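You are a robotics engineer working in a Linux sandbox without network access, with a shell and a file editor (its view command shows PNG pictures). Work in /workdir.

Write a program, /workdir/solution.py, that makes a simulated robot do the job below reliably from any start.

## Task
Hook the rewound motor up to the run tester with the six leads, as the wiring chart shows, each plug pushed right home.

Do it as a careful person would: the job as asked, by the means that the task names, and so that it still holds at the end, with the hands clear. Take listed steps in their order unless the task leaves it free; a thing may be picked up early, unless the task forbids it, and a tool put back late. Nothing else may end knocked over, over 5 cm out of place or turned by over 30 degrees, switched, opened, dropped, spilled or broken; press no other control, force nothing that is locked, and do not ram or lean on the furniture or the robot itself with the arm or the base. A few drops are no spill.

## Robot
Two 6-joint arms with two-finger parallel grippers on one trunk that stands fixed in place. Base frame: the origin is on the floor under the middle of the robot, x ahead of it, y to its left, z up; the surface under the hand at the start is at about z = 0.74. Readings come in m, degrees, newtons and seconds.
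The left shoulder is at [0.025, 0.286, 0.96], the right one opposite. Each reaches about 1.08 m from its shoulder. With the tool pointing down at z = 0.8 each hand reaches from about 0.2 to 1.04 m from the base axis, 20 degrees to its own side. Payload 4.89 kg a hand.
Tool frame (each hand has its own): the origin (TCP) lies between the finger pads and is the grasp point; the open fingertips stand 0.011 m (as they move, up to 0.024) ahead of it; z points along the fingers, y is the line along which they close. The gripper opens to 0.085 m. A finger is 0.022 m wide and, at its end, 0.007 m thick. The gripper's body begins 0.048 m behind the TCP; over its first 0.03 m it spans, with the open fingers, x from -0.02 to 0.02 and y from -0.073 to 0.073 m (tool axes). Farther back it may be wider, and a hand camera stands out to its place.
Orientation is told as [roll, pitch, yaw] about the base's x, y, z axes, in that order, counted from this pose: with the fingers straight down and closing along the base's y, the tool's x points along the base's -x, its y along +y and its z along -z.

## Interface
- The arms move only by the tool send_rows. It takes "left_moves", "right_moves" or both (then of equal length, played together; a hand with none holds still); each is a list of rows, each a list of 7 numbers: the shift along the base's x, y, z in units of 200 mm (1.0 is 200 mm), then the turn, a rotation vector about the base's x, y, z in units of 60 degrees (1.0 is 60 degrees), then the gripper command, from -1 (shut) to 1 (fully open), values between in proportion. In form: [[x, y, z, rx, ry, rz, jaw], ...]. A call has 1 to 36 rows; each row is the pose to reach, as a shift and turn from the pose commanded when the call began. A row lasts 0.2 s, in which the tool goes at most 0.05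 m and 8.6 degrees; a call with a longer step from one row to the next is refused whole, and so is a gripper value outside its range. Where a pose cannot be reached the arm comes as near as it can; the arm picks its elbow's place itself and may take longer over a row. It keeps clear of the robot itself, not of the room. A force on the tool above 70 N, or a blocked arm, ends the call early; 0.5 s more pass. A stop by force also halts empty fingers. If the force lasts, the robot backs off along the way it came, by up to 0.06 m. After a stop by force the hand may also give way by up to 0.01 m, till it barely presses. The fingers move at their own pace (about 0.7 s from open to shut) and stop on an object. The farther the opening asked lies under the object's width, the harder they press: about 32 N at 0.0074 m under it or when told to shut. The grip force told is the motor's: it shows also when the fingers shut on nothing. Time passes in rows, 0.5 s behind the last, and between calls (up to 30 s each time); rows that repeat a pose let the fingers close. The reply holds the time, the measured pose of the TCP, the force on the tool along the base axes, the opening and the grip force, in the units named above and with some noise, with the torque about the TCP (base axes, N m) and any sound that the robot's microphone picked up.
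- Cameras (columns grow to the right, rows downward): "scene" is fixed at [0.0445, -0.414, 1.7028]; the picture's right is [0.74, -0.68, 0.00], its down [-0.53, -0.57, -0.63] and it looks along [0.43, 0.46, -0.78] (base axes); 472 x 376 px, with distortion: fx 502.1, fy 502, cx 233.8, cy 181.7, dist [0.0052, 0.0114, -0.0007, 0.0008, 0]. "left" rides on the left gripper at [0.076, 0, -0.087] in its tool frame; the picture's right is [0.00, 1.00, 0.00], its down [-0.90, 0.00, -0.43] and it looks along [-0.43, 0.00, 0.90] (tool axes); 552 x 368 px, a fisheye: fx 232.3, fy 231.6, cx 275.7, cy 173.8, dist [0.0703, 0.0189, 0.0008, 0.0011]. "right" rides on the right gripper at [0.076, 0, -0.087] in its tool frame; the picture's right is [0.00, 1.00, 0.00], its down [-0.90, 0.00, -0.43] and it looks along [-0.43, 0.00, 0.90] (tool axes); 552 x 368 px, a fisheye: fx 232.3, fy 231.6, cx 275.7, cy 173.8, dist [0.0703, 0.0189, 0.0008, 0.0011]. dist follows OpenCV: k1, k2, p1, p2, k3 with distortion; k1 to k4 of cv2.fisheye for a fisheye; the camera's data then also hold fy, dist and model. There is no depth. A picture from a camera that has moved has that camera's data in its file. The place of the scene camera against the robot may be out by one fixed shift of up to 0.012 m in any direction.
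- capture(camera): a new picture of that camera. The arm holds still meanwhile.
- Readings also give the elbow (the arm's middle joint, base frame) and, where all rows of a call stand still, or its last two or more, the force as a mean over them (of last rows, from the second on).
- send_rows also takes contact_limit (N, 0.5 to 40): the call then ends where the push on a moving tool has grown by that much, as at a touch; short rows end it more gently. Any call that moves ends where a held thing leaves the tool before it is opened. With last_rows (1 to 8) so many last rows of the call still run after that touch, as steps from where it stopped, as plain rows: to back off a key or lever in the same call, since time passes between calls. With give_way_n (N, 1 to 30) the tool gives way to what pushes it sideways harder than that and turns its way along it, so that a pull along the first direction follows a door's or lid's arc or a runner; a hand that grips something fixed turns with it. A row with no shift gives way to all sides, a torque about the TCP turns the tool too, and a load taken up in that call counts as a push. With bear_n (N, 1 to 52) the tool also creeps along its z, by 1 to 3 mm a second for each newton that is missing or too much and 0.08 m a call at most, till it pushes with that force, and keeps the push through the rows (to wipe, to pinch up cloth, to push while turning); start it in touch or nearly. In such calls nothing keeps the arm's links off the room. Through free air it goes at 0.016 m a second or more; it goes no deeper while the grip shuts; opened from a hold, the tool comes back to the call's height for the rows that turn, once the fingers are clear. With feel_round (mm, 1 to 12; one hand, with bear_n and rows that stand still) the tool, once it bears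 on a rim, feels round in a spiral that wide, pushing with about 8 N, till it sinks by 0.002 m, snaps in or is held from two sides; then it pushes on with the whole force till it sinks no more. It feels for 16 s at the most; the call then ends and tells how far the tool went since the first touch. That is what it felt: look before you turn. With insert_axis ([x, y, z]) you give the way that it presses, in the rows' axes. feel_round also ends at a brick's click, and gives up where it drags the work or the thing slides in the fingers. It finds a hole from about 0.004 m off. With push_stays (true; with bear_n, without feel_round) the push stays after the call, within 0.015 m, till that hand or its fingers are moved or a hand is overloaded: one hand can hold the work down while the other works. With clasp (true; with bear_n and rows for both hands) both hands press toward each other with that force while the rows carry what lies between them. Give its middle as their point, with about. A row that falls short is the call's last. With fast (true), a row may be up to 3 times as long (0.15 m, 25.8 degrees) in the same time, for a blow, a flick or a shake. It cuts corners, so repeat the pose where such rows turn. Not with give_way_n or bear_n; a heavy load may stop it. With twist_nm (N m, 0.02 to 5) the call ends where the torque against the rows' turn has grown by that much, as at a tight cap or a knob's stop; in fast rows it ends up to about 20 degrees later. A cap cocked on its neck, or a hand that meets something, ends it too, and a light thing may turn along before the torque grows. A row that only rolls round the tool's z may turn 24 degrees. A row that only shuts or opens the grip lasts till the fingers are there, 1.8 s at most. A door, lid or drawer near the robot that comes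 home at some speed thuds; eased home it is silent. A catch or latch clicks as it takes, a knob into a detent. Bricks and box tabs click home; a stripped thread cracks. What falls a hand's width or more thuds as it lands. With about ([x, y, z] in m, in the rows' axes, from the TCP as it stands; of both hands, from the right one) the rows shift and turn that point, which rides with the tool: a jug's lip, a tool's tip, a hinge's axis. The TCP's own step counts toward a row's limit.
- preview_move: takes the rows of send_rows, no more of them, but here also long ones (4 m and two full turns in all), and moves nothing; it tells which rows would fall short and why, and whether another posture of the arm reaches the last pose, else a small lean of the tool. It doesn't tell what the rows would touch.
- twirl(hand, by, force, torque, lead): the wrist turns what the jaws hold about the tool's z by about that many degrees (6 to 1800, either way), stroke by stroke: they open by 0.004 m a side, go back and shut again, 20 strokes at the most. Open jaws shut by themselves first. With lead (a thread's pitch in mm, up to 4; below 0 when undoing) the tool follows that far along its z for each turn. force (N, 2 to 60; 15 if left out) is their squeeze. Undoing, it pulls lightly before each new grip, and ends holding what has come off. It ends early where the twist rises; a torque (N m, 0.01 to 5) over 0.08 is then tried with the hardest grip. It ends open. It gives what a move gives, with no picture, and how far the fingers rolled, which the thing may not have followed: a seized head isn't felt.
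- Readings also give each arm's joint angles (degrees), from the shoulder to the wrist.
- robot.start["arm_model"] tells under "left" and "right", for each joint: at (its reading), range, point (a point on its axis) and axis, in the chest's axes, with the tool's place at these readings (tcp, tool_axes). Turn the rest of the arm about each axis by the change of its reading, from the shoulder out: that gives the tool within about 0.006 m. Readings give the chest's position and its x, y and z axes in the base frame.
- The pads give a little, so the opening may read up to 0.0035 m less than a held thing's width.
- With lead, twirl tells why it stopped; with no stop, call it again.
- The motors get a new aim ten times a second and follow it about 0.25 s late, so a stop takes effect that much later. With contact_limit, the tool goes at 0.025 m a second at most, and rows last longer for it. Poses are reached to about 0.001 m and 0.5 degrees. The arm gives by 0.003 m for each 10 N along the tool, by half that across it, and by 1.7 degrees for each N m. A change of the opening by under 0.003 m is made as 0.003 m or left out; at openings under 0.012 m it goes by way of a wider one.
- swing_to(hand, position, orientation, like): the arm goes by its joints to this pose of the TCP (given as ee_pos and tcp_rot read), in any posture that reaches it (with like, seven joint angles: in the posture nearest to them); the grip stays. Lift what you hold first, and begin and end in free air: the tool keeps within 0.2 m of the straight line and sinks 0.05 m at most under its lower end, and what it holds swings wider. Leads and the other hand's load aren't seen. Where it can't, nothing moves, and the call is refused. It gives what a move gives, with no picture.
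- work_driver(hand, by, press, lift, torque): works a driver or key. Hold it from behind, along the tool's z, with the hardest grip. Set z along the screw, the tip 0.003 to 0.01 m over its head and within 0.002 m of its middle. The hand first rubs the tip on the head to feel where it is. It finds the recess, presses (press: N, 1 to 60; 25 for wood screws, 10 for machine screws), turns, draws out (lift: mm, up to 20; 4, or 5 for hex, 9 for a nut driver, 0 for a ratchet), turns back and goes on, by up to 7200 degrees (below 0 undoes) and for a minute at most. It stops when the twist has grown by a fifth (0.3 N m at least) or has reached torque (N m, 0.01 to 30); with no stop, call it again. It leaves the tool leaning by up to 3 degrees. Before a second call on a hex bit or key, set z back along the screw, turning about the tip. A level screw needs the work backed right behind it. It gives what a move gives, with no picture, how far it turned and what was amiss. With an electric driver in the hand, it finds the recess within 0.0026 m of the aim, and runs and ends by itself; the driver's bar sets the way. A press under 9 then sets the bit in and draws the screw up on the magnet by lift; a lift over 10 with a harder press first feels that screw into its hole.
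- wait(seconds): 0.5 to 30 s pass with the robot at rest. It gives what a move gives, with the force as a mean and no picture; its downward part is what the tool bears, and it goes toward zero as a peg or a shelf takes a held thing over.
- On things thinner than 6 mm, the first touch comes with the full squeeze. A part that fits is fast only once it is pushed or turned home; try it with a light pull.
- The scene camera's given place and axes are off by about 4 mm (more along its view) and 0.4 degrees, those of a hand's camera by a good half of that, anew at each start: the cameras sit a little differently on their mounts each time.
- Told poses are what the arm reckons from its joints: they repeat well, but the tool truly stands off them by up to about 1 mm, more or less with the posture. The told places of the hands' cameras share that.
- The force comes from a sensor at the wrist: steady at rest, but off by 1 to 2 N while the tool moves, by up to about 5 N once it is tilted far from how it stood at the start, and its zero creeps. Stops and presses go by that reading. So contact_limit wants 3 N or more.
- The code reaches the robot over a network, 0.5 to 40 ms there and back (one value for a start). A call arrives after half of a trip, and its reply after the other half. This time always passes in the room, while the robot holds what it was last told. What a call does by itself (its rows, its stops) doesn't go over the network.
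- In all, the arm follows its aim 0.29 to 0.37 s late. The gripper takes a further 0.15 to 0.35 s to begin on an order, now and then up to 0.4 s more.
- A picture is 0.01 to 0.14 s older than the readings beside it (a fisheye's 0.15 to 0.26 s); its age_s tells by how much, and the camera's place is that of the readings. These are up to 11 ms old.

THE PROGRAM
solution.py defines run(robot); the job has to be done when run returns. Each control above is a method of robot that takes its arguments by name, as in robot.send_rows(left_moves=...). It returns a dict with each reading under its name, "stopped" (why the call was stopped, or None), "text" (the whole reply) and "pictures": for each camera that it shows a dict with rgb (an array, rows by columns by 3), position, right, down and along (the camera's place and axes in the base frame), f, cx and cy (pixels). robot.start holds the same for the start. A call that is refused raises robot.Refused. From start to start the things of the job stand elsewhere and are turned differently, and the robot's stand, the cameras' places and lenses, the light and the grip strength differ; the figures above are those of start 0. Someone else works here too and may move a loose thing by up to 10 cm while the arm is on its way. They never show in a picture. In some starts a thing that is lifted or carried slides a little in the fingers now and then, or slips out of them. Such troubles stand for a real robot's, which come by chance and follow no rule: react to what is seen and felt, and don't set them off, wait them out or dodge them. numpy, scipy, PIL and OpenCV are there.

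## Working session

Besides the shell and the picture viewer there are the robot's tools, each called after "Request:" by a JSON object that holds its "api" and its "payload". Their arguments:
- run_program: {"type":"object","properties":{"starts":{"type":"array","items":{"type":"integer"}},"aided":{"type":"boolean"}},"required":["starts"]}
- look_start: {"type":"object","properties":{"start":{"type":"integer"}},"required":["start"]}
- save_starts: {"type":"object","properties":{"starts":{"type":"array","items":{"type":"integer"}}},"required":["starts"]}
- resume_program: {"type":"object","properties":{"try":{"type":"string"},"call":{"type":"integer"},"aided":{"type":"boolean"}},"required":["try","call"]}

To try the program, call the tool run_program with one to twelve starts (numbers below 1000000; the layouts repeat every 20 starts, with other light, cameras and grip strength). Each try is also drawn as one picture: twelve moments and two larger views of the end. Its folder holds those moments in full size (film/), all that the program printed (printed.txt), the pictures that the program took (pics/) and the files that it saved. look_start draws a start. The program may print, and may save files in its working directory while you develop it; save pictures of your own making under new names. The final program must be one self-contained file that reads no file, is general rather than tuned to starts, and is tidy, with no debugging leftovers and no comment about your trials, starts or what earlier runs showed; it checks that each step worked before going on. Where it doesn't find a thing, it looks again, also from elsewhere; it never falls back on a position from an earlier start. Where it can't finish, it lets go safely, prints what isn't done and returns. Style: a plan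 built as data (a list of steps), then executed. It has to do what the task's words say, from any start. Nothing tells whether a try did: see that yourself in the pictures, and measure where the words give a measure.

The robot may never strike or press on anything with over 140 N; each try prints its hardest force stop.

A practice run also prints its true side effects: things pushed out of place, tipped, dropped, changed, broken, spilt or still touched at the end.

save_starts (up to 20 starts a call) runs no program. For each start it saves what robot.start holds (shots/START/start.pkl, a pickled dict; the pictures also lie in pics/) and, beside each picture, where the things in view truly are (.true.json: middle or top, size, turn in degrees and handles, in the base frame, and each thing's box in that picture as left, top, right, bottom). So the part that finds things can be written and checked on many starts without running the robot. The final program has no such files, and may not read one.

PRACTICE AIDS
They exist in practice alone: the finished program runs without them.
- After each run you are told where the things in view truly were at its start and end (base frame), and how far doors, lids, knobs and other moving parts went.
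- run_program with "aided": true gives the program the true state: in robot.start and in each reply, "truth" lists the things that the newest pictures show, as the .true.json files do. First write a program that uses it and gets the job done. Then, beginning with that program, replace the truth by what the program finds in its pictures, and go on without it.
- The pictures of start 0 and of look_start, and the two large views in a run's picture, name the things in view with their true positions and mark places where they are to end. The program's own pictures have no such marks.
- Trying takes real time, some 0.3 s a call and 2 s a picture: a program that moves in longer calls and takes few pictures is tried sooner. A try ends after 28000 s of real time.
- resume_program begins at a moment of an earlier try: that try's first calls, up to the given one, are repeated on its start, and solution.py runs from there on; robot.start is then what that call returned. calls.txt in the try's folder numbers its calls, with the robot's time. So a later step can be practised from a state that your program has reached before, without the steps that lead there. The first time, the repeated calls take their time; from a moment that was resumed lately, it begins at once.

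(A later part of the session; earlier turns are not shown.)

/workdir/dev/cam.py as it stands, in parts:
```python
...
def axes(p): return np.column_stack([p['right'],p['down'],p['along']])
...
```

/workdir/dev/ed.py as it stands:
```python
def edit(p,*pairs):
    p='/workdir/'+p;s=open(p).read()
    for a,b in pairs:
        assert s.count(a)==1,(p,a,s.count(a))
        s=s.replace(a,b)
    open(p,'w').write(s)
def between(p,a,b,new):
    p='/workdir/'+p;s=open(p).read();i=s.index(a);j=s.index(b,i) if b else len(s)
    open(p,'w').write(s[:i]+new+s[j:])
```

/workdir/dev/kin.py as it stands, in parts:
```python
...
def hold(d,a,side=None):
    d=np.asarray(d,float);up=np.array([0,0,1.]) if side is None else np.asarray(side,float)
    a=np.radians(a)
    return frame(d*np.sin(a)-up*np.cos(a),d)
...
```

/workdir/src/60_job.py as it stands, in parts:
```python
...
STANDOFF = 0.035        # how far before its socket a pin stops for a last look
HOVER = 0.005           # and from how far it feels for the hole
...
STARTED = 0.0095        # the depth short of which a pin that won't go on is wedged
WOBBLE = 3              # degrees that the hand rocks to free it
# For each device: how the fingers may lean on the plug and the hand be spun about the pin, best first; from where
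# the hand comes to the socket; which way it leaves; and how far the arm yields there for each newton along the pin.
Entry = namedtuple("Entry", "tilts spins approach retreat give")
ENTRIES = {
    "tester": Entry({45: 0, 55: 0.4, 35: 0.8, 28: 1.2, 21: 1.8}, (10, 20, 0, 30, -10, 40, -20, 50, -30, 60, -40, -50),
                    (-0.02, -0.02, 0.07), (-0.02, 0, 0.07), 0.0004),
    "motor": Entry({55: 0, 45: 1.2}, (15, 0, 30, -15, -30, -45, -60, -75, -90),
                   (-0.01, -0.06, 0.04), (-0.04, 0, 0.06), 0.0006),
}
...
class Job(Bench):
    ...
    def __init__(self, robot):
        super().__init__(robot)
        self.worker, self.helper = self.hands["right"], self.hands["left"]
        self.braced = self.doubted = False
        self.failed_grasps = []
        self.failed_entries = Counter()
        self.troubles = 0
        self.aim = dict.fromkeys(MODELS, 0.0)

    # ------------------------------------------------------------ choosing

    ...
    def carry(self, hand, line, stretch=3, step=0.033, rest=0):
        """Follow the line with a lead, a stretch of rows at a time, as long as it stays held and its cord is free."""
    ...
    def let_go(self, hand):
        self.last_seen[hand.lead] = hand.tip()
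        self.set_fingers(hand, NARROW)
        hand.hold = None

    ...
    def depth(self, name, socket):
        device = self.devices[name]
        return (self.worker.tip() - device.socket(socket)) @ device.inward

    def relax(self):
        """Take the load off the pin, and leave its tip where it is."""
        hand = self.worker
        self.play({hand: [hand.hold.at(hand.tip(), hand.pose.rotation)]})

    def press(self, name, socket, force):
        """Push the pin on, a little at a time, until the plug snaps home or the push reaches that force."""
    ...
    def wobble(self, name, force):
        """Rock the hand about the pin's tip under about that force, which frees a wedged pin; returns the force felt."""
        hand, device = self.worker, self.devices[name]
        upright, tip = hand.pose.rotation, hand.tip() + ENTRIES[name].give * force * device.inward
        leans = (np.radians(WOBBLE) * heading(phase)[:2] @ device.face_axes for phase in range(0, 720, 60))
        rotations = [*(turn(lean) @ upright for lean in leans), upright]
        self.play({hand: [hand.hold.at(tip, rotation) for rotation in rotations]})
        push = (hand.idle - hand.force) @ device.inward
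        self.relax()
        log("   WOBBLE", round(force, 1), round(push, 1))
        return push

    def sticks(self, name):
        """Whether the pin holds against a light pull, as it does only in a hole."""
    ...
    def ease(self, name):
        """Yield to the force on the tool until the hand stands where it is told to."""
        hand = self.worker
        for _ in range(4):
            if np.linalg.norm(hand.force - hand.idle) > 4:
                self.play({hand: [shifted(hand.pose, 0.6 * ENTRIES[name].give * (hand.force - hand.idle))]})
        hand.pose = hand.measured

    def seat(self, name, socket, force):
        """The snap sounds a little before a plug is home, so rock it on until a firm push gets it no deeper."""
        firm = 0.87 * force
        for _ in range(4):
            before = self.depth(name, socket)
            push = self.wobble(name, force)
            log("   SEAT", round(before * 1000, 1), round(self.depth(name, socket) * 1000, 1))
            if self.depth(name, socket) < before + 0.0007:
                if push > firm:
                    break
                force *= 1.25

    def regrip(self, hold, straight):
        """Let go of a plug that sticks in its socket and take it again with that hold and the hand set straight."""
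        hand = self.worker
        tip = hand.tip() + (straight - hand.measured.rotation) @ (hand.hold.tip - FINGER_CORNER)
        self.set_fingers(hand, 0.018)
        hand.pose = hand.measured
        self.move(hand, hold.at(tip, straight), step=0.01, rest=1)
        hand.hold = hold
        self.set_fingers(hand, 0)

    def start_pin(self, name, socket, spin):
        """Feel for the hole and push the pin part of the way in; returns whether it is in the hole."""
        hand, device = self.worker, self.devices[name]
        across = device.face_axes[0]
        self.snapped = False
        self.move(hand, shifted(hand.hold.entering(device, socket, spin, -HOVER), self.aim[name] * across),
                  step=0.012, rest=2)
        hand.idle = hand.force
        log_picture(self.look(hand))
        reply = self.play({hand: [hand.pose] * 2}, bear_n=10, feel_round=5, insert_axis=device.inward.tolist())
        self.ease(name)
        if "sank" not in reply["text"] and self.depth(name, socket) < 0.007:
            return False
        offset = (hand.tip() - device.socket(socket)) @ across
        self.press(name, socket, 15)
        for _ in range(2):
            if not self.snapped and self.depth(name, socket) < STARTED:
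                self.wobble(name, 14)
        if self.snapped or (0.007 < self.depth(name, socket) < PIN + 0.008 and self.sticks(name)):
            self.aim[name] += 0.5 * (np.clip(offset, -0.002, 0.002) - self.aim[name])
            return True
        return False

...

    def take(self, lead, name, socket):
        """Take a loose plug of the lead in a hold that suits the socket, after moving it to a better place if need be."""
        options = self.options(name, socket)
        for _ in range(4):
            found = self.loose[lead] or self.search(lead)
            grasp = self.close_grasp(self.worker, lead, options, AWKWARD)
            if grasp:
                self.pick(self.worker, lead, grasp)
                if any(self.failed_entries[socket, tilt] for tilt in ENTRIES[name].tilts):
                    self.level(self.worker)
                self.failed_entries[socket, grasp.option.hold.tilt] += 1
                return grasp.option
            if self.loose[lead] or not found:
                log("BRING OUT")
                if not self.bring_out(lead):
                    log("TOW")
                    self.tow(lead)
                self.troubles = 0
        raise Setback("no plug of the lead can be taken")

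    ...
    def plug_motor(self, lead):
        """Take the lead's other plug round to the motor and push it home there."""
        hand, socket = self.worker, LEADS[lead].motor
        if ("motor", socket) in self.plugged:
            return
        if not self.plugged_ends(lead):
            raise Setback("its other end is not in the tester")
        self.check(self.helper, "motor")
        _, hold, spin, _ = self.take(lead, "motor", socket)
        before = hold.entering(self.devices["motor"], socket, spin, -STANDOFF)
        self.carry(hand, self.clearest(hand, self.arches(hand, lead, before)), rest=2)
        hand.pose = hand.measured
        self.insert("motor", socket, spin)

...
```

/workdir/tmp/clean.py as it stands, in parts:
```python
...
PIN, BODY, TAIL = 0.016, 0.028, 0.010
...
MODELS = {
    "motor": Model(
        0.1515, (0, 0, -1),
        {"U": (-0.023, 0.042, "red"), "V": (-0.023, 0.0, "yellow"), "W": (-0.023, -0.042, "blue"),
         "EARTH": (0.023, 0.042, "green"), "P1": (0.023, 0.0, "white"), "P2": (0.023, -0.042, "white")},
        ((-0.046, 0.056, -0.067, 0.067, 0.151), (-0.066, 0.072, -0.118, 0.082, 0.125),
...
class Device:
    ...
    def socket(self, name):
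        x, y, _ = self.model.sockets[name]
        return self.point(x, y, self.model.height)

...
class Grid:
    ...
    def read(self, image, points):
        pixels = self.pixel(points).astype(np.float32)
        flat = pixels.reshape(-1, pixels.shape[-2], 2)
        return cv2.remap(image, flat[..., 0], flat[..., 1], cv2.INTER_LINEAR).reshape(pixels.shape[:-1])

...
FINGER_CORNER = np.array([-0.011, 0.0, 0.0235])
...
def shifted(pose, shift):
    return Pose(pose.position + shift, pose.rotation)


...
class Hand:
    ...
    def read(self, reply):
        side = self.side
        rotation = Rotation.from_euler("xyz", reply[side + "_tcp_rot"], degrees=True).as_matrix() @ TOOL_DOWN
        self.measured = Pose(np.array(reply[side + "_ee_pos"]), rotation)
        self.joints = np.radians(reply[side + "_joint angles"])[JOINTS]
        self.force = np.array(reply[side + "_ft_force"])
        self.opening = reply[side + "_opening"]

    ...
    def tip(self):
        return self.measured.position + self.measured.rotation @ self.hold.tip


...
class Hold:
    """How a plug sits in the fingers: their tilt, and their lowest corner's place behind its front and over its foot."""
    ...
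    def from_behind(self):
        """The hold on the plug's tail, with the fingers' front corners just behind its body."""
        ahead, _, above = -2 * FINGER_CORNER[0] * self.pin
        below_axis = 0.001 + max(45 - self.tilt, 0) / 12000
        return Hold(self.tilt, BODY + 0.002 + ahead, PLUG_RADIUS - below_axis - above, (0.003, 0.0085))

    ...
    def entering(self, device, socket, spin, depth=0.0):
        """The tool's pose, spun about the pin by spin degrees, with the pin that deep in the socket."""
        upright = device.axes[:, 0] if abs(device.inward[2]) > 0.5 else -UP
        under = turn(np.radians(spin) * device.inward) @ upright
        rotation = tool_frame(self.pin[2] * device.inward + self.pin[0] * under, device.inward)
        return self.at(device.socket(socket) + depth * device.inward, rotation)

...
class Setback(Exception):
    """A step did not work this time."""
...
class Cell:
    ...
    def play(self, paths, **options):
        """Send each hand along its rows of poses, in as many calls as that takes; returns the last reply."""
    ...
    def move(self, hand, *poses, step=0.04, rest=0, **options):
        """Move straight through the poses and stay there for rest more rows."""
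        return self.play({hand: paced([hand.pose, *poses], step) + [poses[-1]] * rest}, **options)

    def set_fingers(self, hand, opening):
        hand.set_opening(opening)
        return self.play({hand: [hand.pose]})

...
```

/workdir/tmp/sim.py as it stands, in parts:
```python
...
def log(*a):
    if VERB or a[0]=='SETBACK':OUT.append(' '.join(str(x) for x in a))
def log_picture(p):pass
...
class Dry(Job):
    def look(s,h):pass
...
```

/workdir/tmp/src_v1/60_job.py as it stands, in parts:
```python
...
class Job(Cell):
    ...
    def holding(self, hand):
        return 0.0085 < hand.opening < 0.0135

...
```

View /workdir/tmp/m.png

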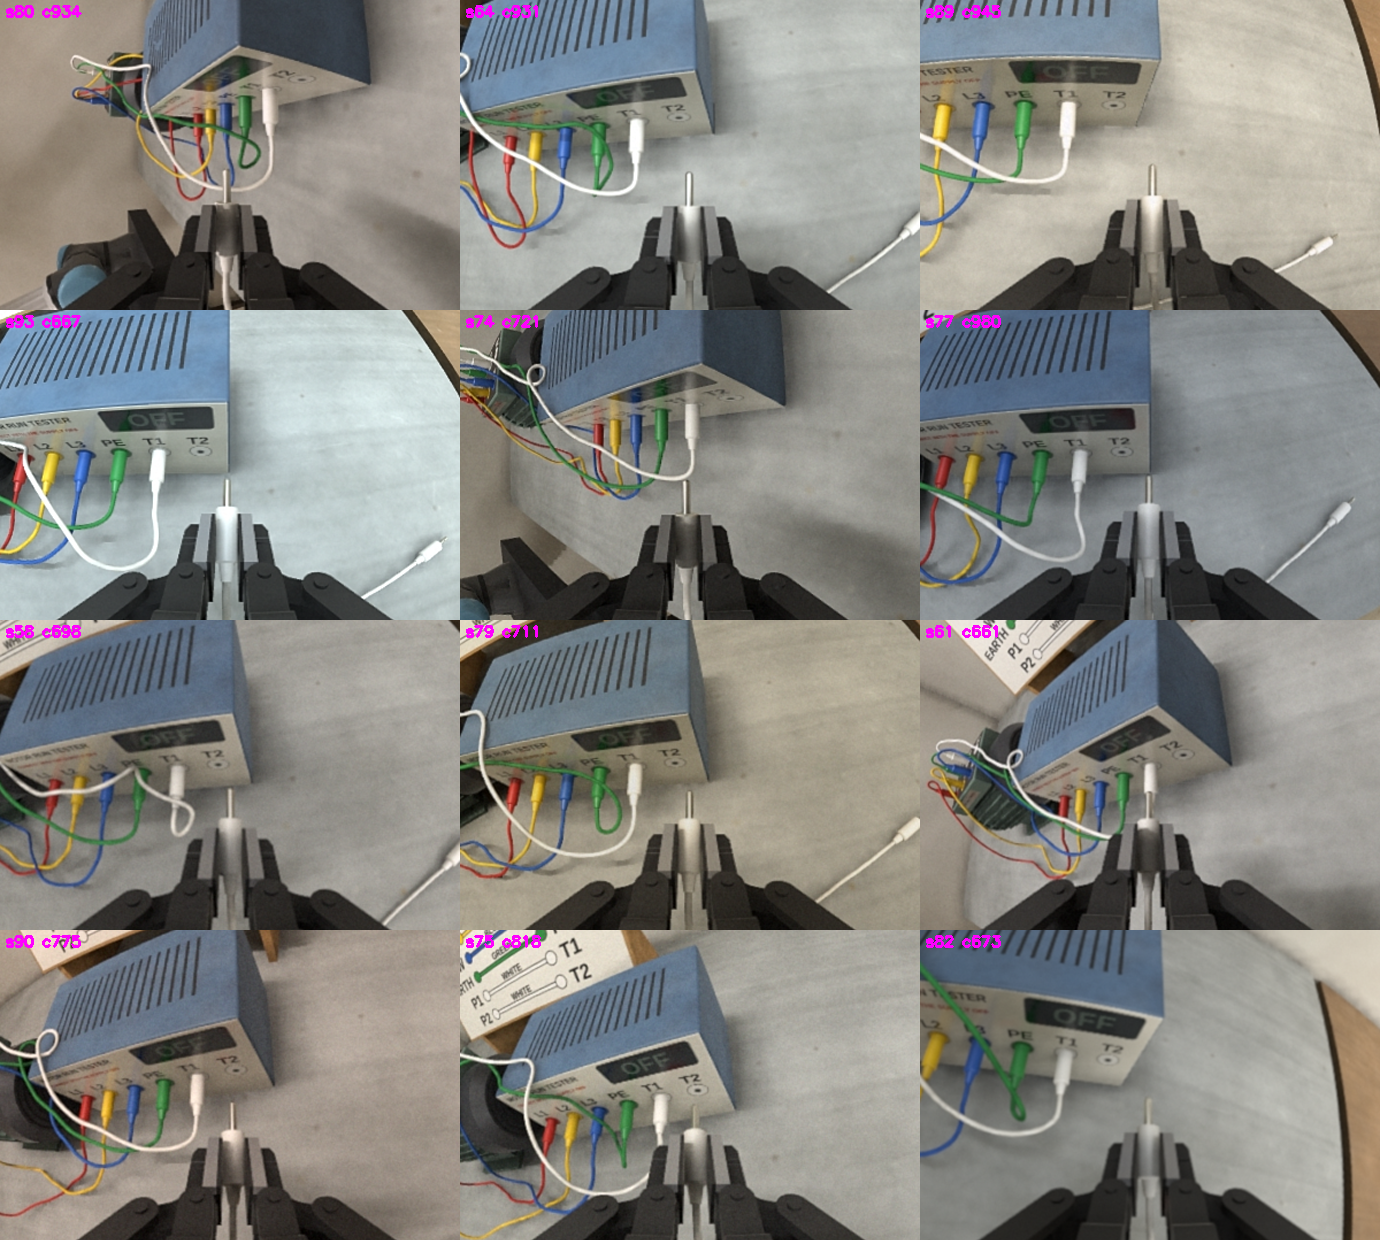

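```bash
cd /workdir && cp src/60_job.py tmp/60_job_040.py && python - <<'E'
exec(open('/workdir/dev/ed.py').read())
s=open('src/60_job.py').read()
a=s.index('    def seat(self, name, socket, force):');b=s.index('    def regrip(self')
s=s[:a]+'''    def gauge(self, name, socket):
        """How far the plug stands proud of its socket, felt with the parted fingertips on the back of its body."""
        hand, device = self.worker, self.devices[name]
        self.set_fingers(hand, 0.0095)
        self.move(hand, shifted(hand.pose, -0.002 * device.inward))
        self.move(hand, shifted(hand.pose, 0.012 * device.inward), step=0.002, contact_limit=8)
        corner = hand.measured.position + hand.measured.rotation @ (FINGER_CORNER * (-1, 1, 1))
        return (device.socket(socket) - corner) @ device.inward - BODY

    def seat(self, name, socket, force):
        """Rock on a plug that has snapped in; returns whether it is right home, which a cord under it would prevent."""
        for share in (0.9, 1.15):
            self.set_fingers(self.worker, 0)
            self.wobble(name, share * force)
            proud = self.gauge(name, socket)
            log("   GAUGE", round(proud * 1000, 1))
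            if proud < np.median(self.gauged[name]) + PROUD:
                self.gauged[name].append(proud)
                return True
        return False

'''+s[b:]
a=s.index('    def start_pin(self');b=s.index('    def take(self, lead')
s=s[:a]+'''    def standoff(self, name, socket, spin, sweep):
        """The pose from which the held plug goes in by that sweep."""
        device = self.devices[name]
        return shifted(self.worker.hold.entering(device, socket, spin, -STANDOFF), sweep[0] * device.axes[:, 0])

    def start_pin(self, name, socket, spin, sweep):
        """Feel for the hole and push the pin part of the way in; returns whether it is in the hole."""
        hand, device = self.worker, self.devices[name]
        across = device.face_axes[0]
        self.snapped = False
        hover = shifted(hand.hold.entering(device, socket, spin, -HOVER), self.aim[name] * across)
        for x in sweep:
            self.move(hand, shifted(hover, x * device.axes[:, 0]), step=0.012)
        self.move(hand, hover, step=0.012, rest=2)
        hand.idle = hand.force
        log_picture(self.look(hand))
        reply = self.play({hand: [hand.pose] * 2}, bear_n=10, feel_round=5, insert_axis=device.inward.tolist())
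        self.ease(name)
        if "sank" not in reply["text"] and self.depth(name, socket) < 0.007:
            return False
        offset = (hand.tip() - device.socket(socket)) @ across
        self.press(name, socket, 15)
        for _ in range(2):
            if not self.snapped and self.depth(name, socket) < STARTED:
                self.wobble(name, 14)
        if self.snapped or (0.007 < self.depth(name, socket) < PIN + 0.008 and self.sticks(name)):
            self.aim[name] += 0.5 * (np.clip(offset, -0.002, 0.002) - self.aim[name])
            return True
        return False

    def drive_home(self, name, socket, straight):
        """Push a started plug on from behind its body; returns whether it is right home."""
        hand = self.worker
        tail = hand.hold.from_behind()
        for _ in range(3):
            self.regrip(tail, straight)
            if hand.holding():
                break
            change = 0.004 if hand.opening > tail.widths[0] else -0.004
            tail = Hold(tail.tilt, tail.back + change, tail.lift, tail.widths)
        for force in (26, 36, 48):
            if not self.snapped and hand.holding():
                self.press(name, socket, force)
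            if not self.snapped and hand.holding() and self.depth(name, socket) < PIN + 0.008:
                self.wobble(name, 0.7 * force)
            if self.snapped:
                return self.seat(name, socket, force)
        return False

    def draw_out(self, name, socket, body, straight):
        """Take a plug that is not home by its body and rock it out of its socket; returns whether it came."""
        hand = self.worker
        self.regrip(body, straight)
        for pull in (12, 14, 16, 18, 20, 22, 24, 24):
            if hand.holding() and self.depth(name, socket) > 0.003:
                self.wobble(name, -pull)
                log("   DRAW", round(self.depth(name, socket) * 1000, 1))
        return hand.holding()

    def leave(self, name, socket):
        """Let go of a plug in its socket and slip out sideways first, for its cord may hang over a finger."""
        hand = self.worker
        aside = -hand.measured.rotation @ (0.022 * hand.hold.under + 0.005 * hand.hold.pin)
        self.plugged.add((name, socket))
        self.troubles = 0
        self.let_go(hand)
        hand.pose = hand.measured
        self.move(hand, shifted(hand.pose, aside), shifted(hand.pose, ENTRIES[name].retreat), step=0.008, rest=1)
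        hand.pose = hand.measured
        log_picture(self.look(hand))

    def insert(self, name, socket, spin):
        """Push the held plug home and let go of it; where it won't go right home, draw it out and come in another way."""
        hand, device, entry = self.worker, self.devices[name], ENTRIES[name]
        body = hand.hold
        straight = body.entering(device, socket, spin).rotation
        for sweep, following in zip(entry.sweeps, (*entry.sweeps[1:], None)):
            started = self.start_pin(name, socket, spin, sweep)
            if started and self.drive_home(name, socket, straight):
                return self.leave(name, socket)
            log_picture(self.look(hand))
            if started and not self.draw_out(name, socket, body, straight) and self.snapped:
                print("Not done: the plug in %s stands a little proud and will not come out again" % socket)
                return self.leave(name, socket)
            self.move(hand, shifted(hand.pose, -0.025 * device.inward), step=0.006, rest=1)
            hand.pose = hand.measured
            if not (started and following and hand.holding()):
                break
            before = self.standoff(name, socket, spin, following)
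            self.carry(hand, [shifted(before, entry.approach), before], step=0.025)
            log_picture(self.look(hand))
        raise Setback("the plug did not go home")

'''+s[b:]
open('src/60_job.py','w').write(s)
edit('src/60_job.py',
("""WOBBLE = 3              # degrees that the hand rocks to free it
""","""WOBBLE = 3              # degrees that the hand rocks to free it
PROUD = 0.0015          # by how much a plug may stand out farther than the others and still count as home
"""),
("""# the hand comes to the socket; which way it leaves; and how far the arm yields there for each newton along the pin.
Entry = namedtuple("Entry", "tilts spins approach retreat give")
""","""# the hand comes to the socket; by which places behind or in front of it the pin sweeps cords aside, best first;
# which way the hand leaves; and how far the arm yields there for each newton along the pin.
Entry = namedtuple("Entry", "tilts spins approach sweeps retreat give")
"""),
("(-0.02, -0.02, 0.07), (-0.02, 0, 0.07), 0.0004)","(-0.02, -0.02, 0.07), ((0,), (-0.02,)), (-0.02, 0, 0.07), 0.0004)"),
("""                   (-0.01, -0.06, 0.04), (-0.04, 0, 0.06), 0.0006),""",
"""                   (-0.015, -0.06, 0.04), ((-0.012,), (-0.018, 0.035), (0.028, -0.018), (0,)), (-0.04, 0, 0.06), 0.0006),"""),
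("""        self.aim = dict.fromkeys(MODELS, 0.0)
""","""        self.aim = dict.fromkeys(MODELS, 0.0)
        self.gauged = {name: [0.001] for name in MODELS}
"""),
("""        _, hold, spin, _ = self.take(lead, "motor", socket)
        before = hold.entering(self.devices["motor"], socket, spin, -STANDOFF)
""","""        spin = self.take(lead, "motor", socket).spin
        before = self.standoff("motor", socket, spin, ENTRIES["motor"].sweeps[0])
"""),
("""        \"\"\"Rock the hand about the pin's tip under about that force, which frees a wedged pin; returns the force felt.\"\"\"""",
"""        \"\"\"Rock the hand about the pin's tip under about that force, which frees a wedged pin.\"\"\""""),
("""        push = (hand.idle - hand.force) @ device.inward
        self.relax()
        log("   WOBBLE", round(force, 1), round(push, 1))
        return push
""","""        log("   WOBBLE", round(force, 1), round((hand.idle - hand.force) @ device.inward, 1))
        self.relax()
"""),
)
E
sed -n 60,75p tmp/sim.py | cut -c1-260
```

```text
    def bring_out(s,lead):OUT.append('bring '+lead);return Job.bring_out(s,lead)
    def correct(s,*a):return True
    def tow(s,lead):OUT.append("TOW "+lead);raise Setback("tow")
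    def free_discs(s,*a):return []
    def lower(s,h,pose):s.move(h,pose);return 0
    def drive_home(s,*a):pass
    def start_pin(s,name,socket,spin):
        s.snapped=True
        h=s.worker;s.move(h,h.hold.entering(s.devices[name],socket,spin,PIN+.008));s.regrip(h.hold.from_behind(),h.pose.rotation);s.move(h,shifted(h.pose,-.008*s.devices[name].inward));s.robot.t+=18;return True
exec(open("/workdir/tmp/sim_diag.py").read())
AZ=float(os.environ.get('AZ',0))
if __name__=='__main__':
  for n in [int(a) for a in sys.argv[1:]] or range(20):
    t0=time.time();r=Fake(n);j=Dry(r);j.n=n;OUT.clear()
    for st in PLAN:
        r.step=(st.action,st.arguments)
```

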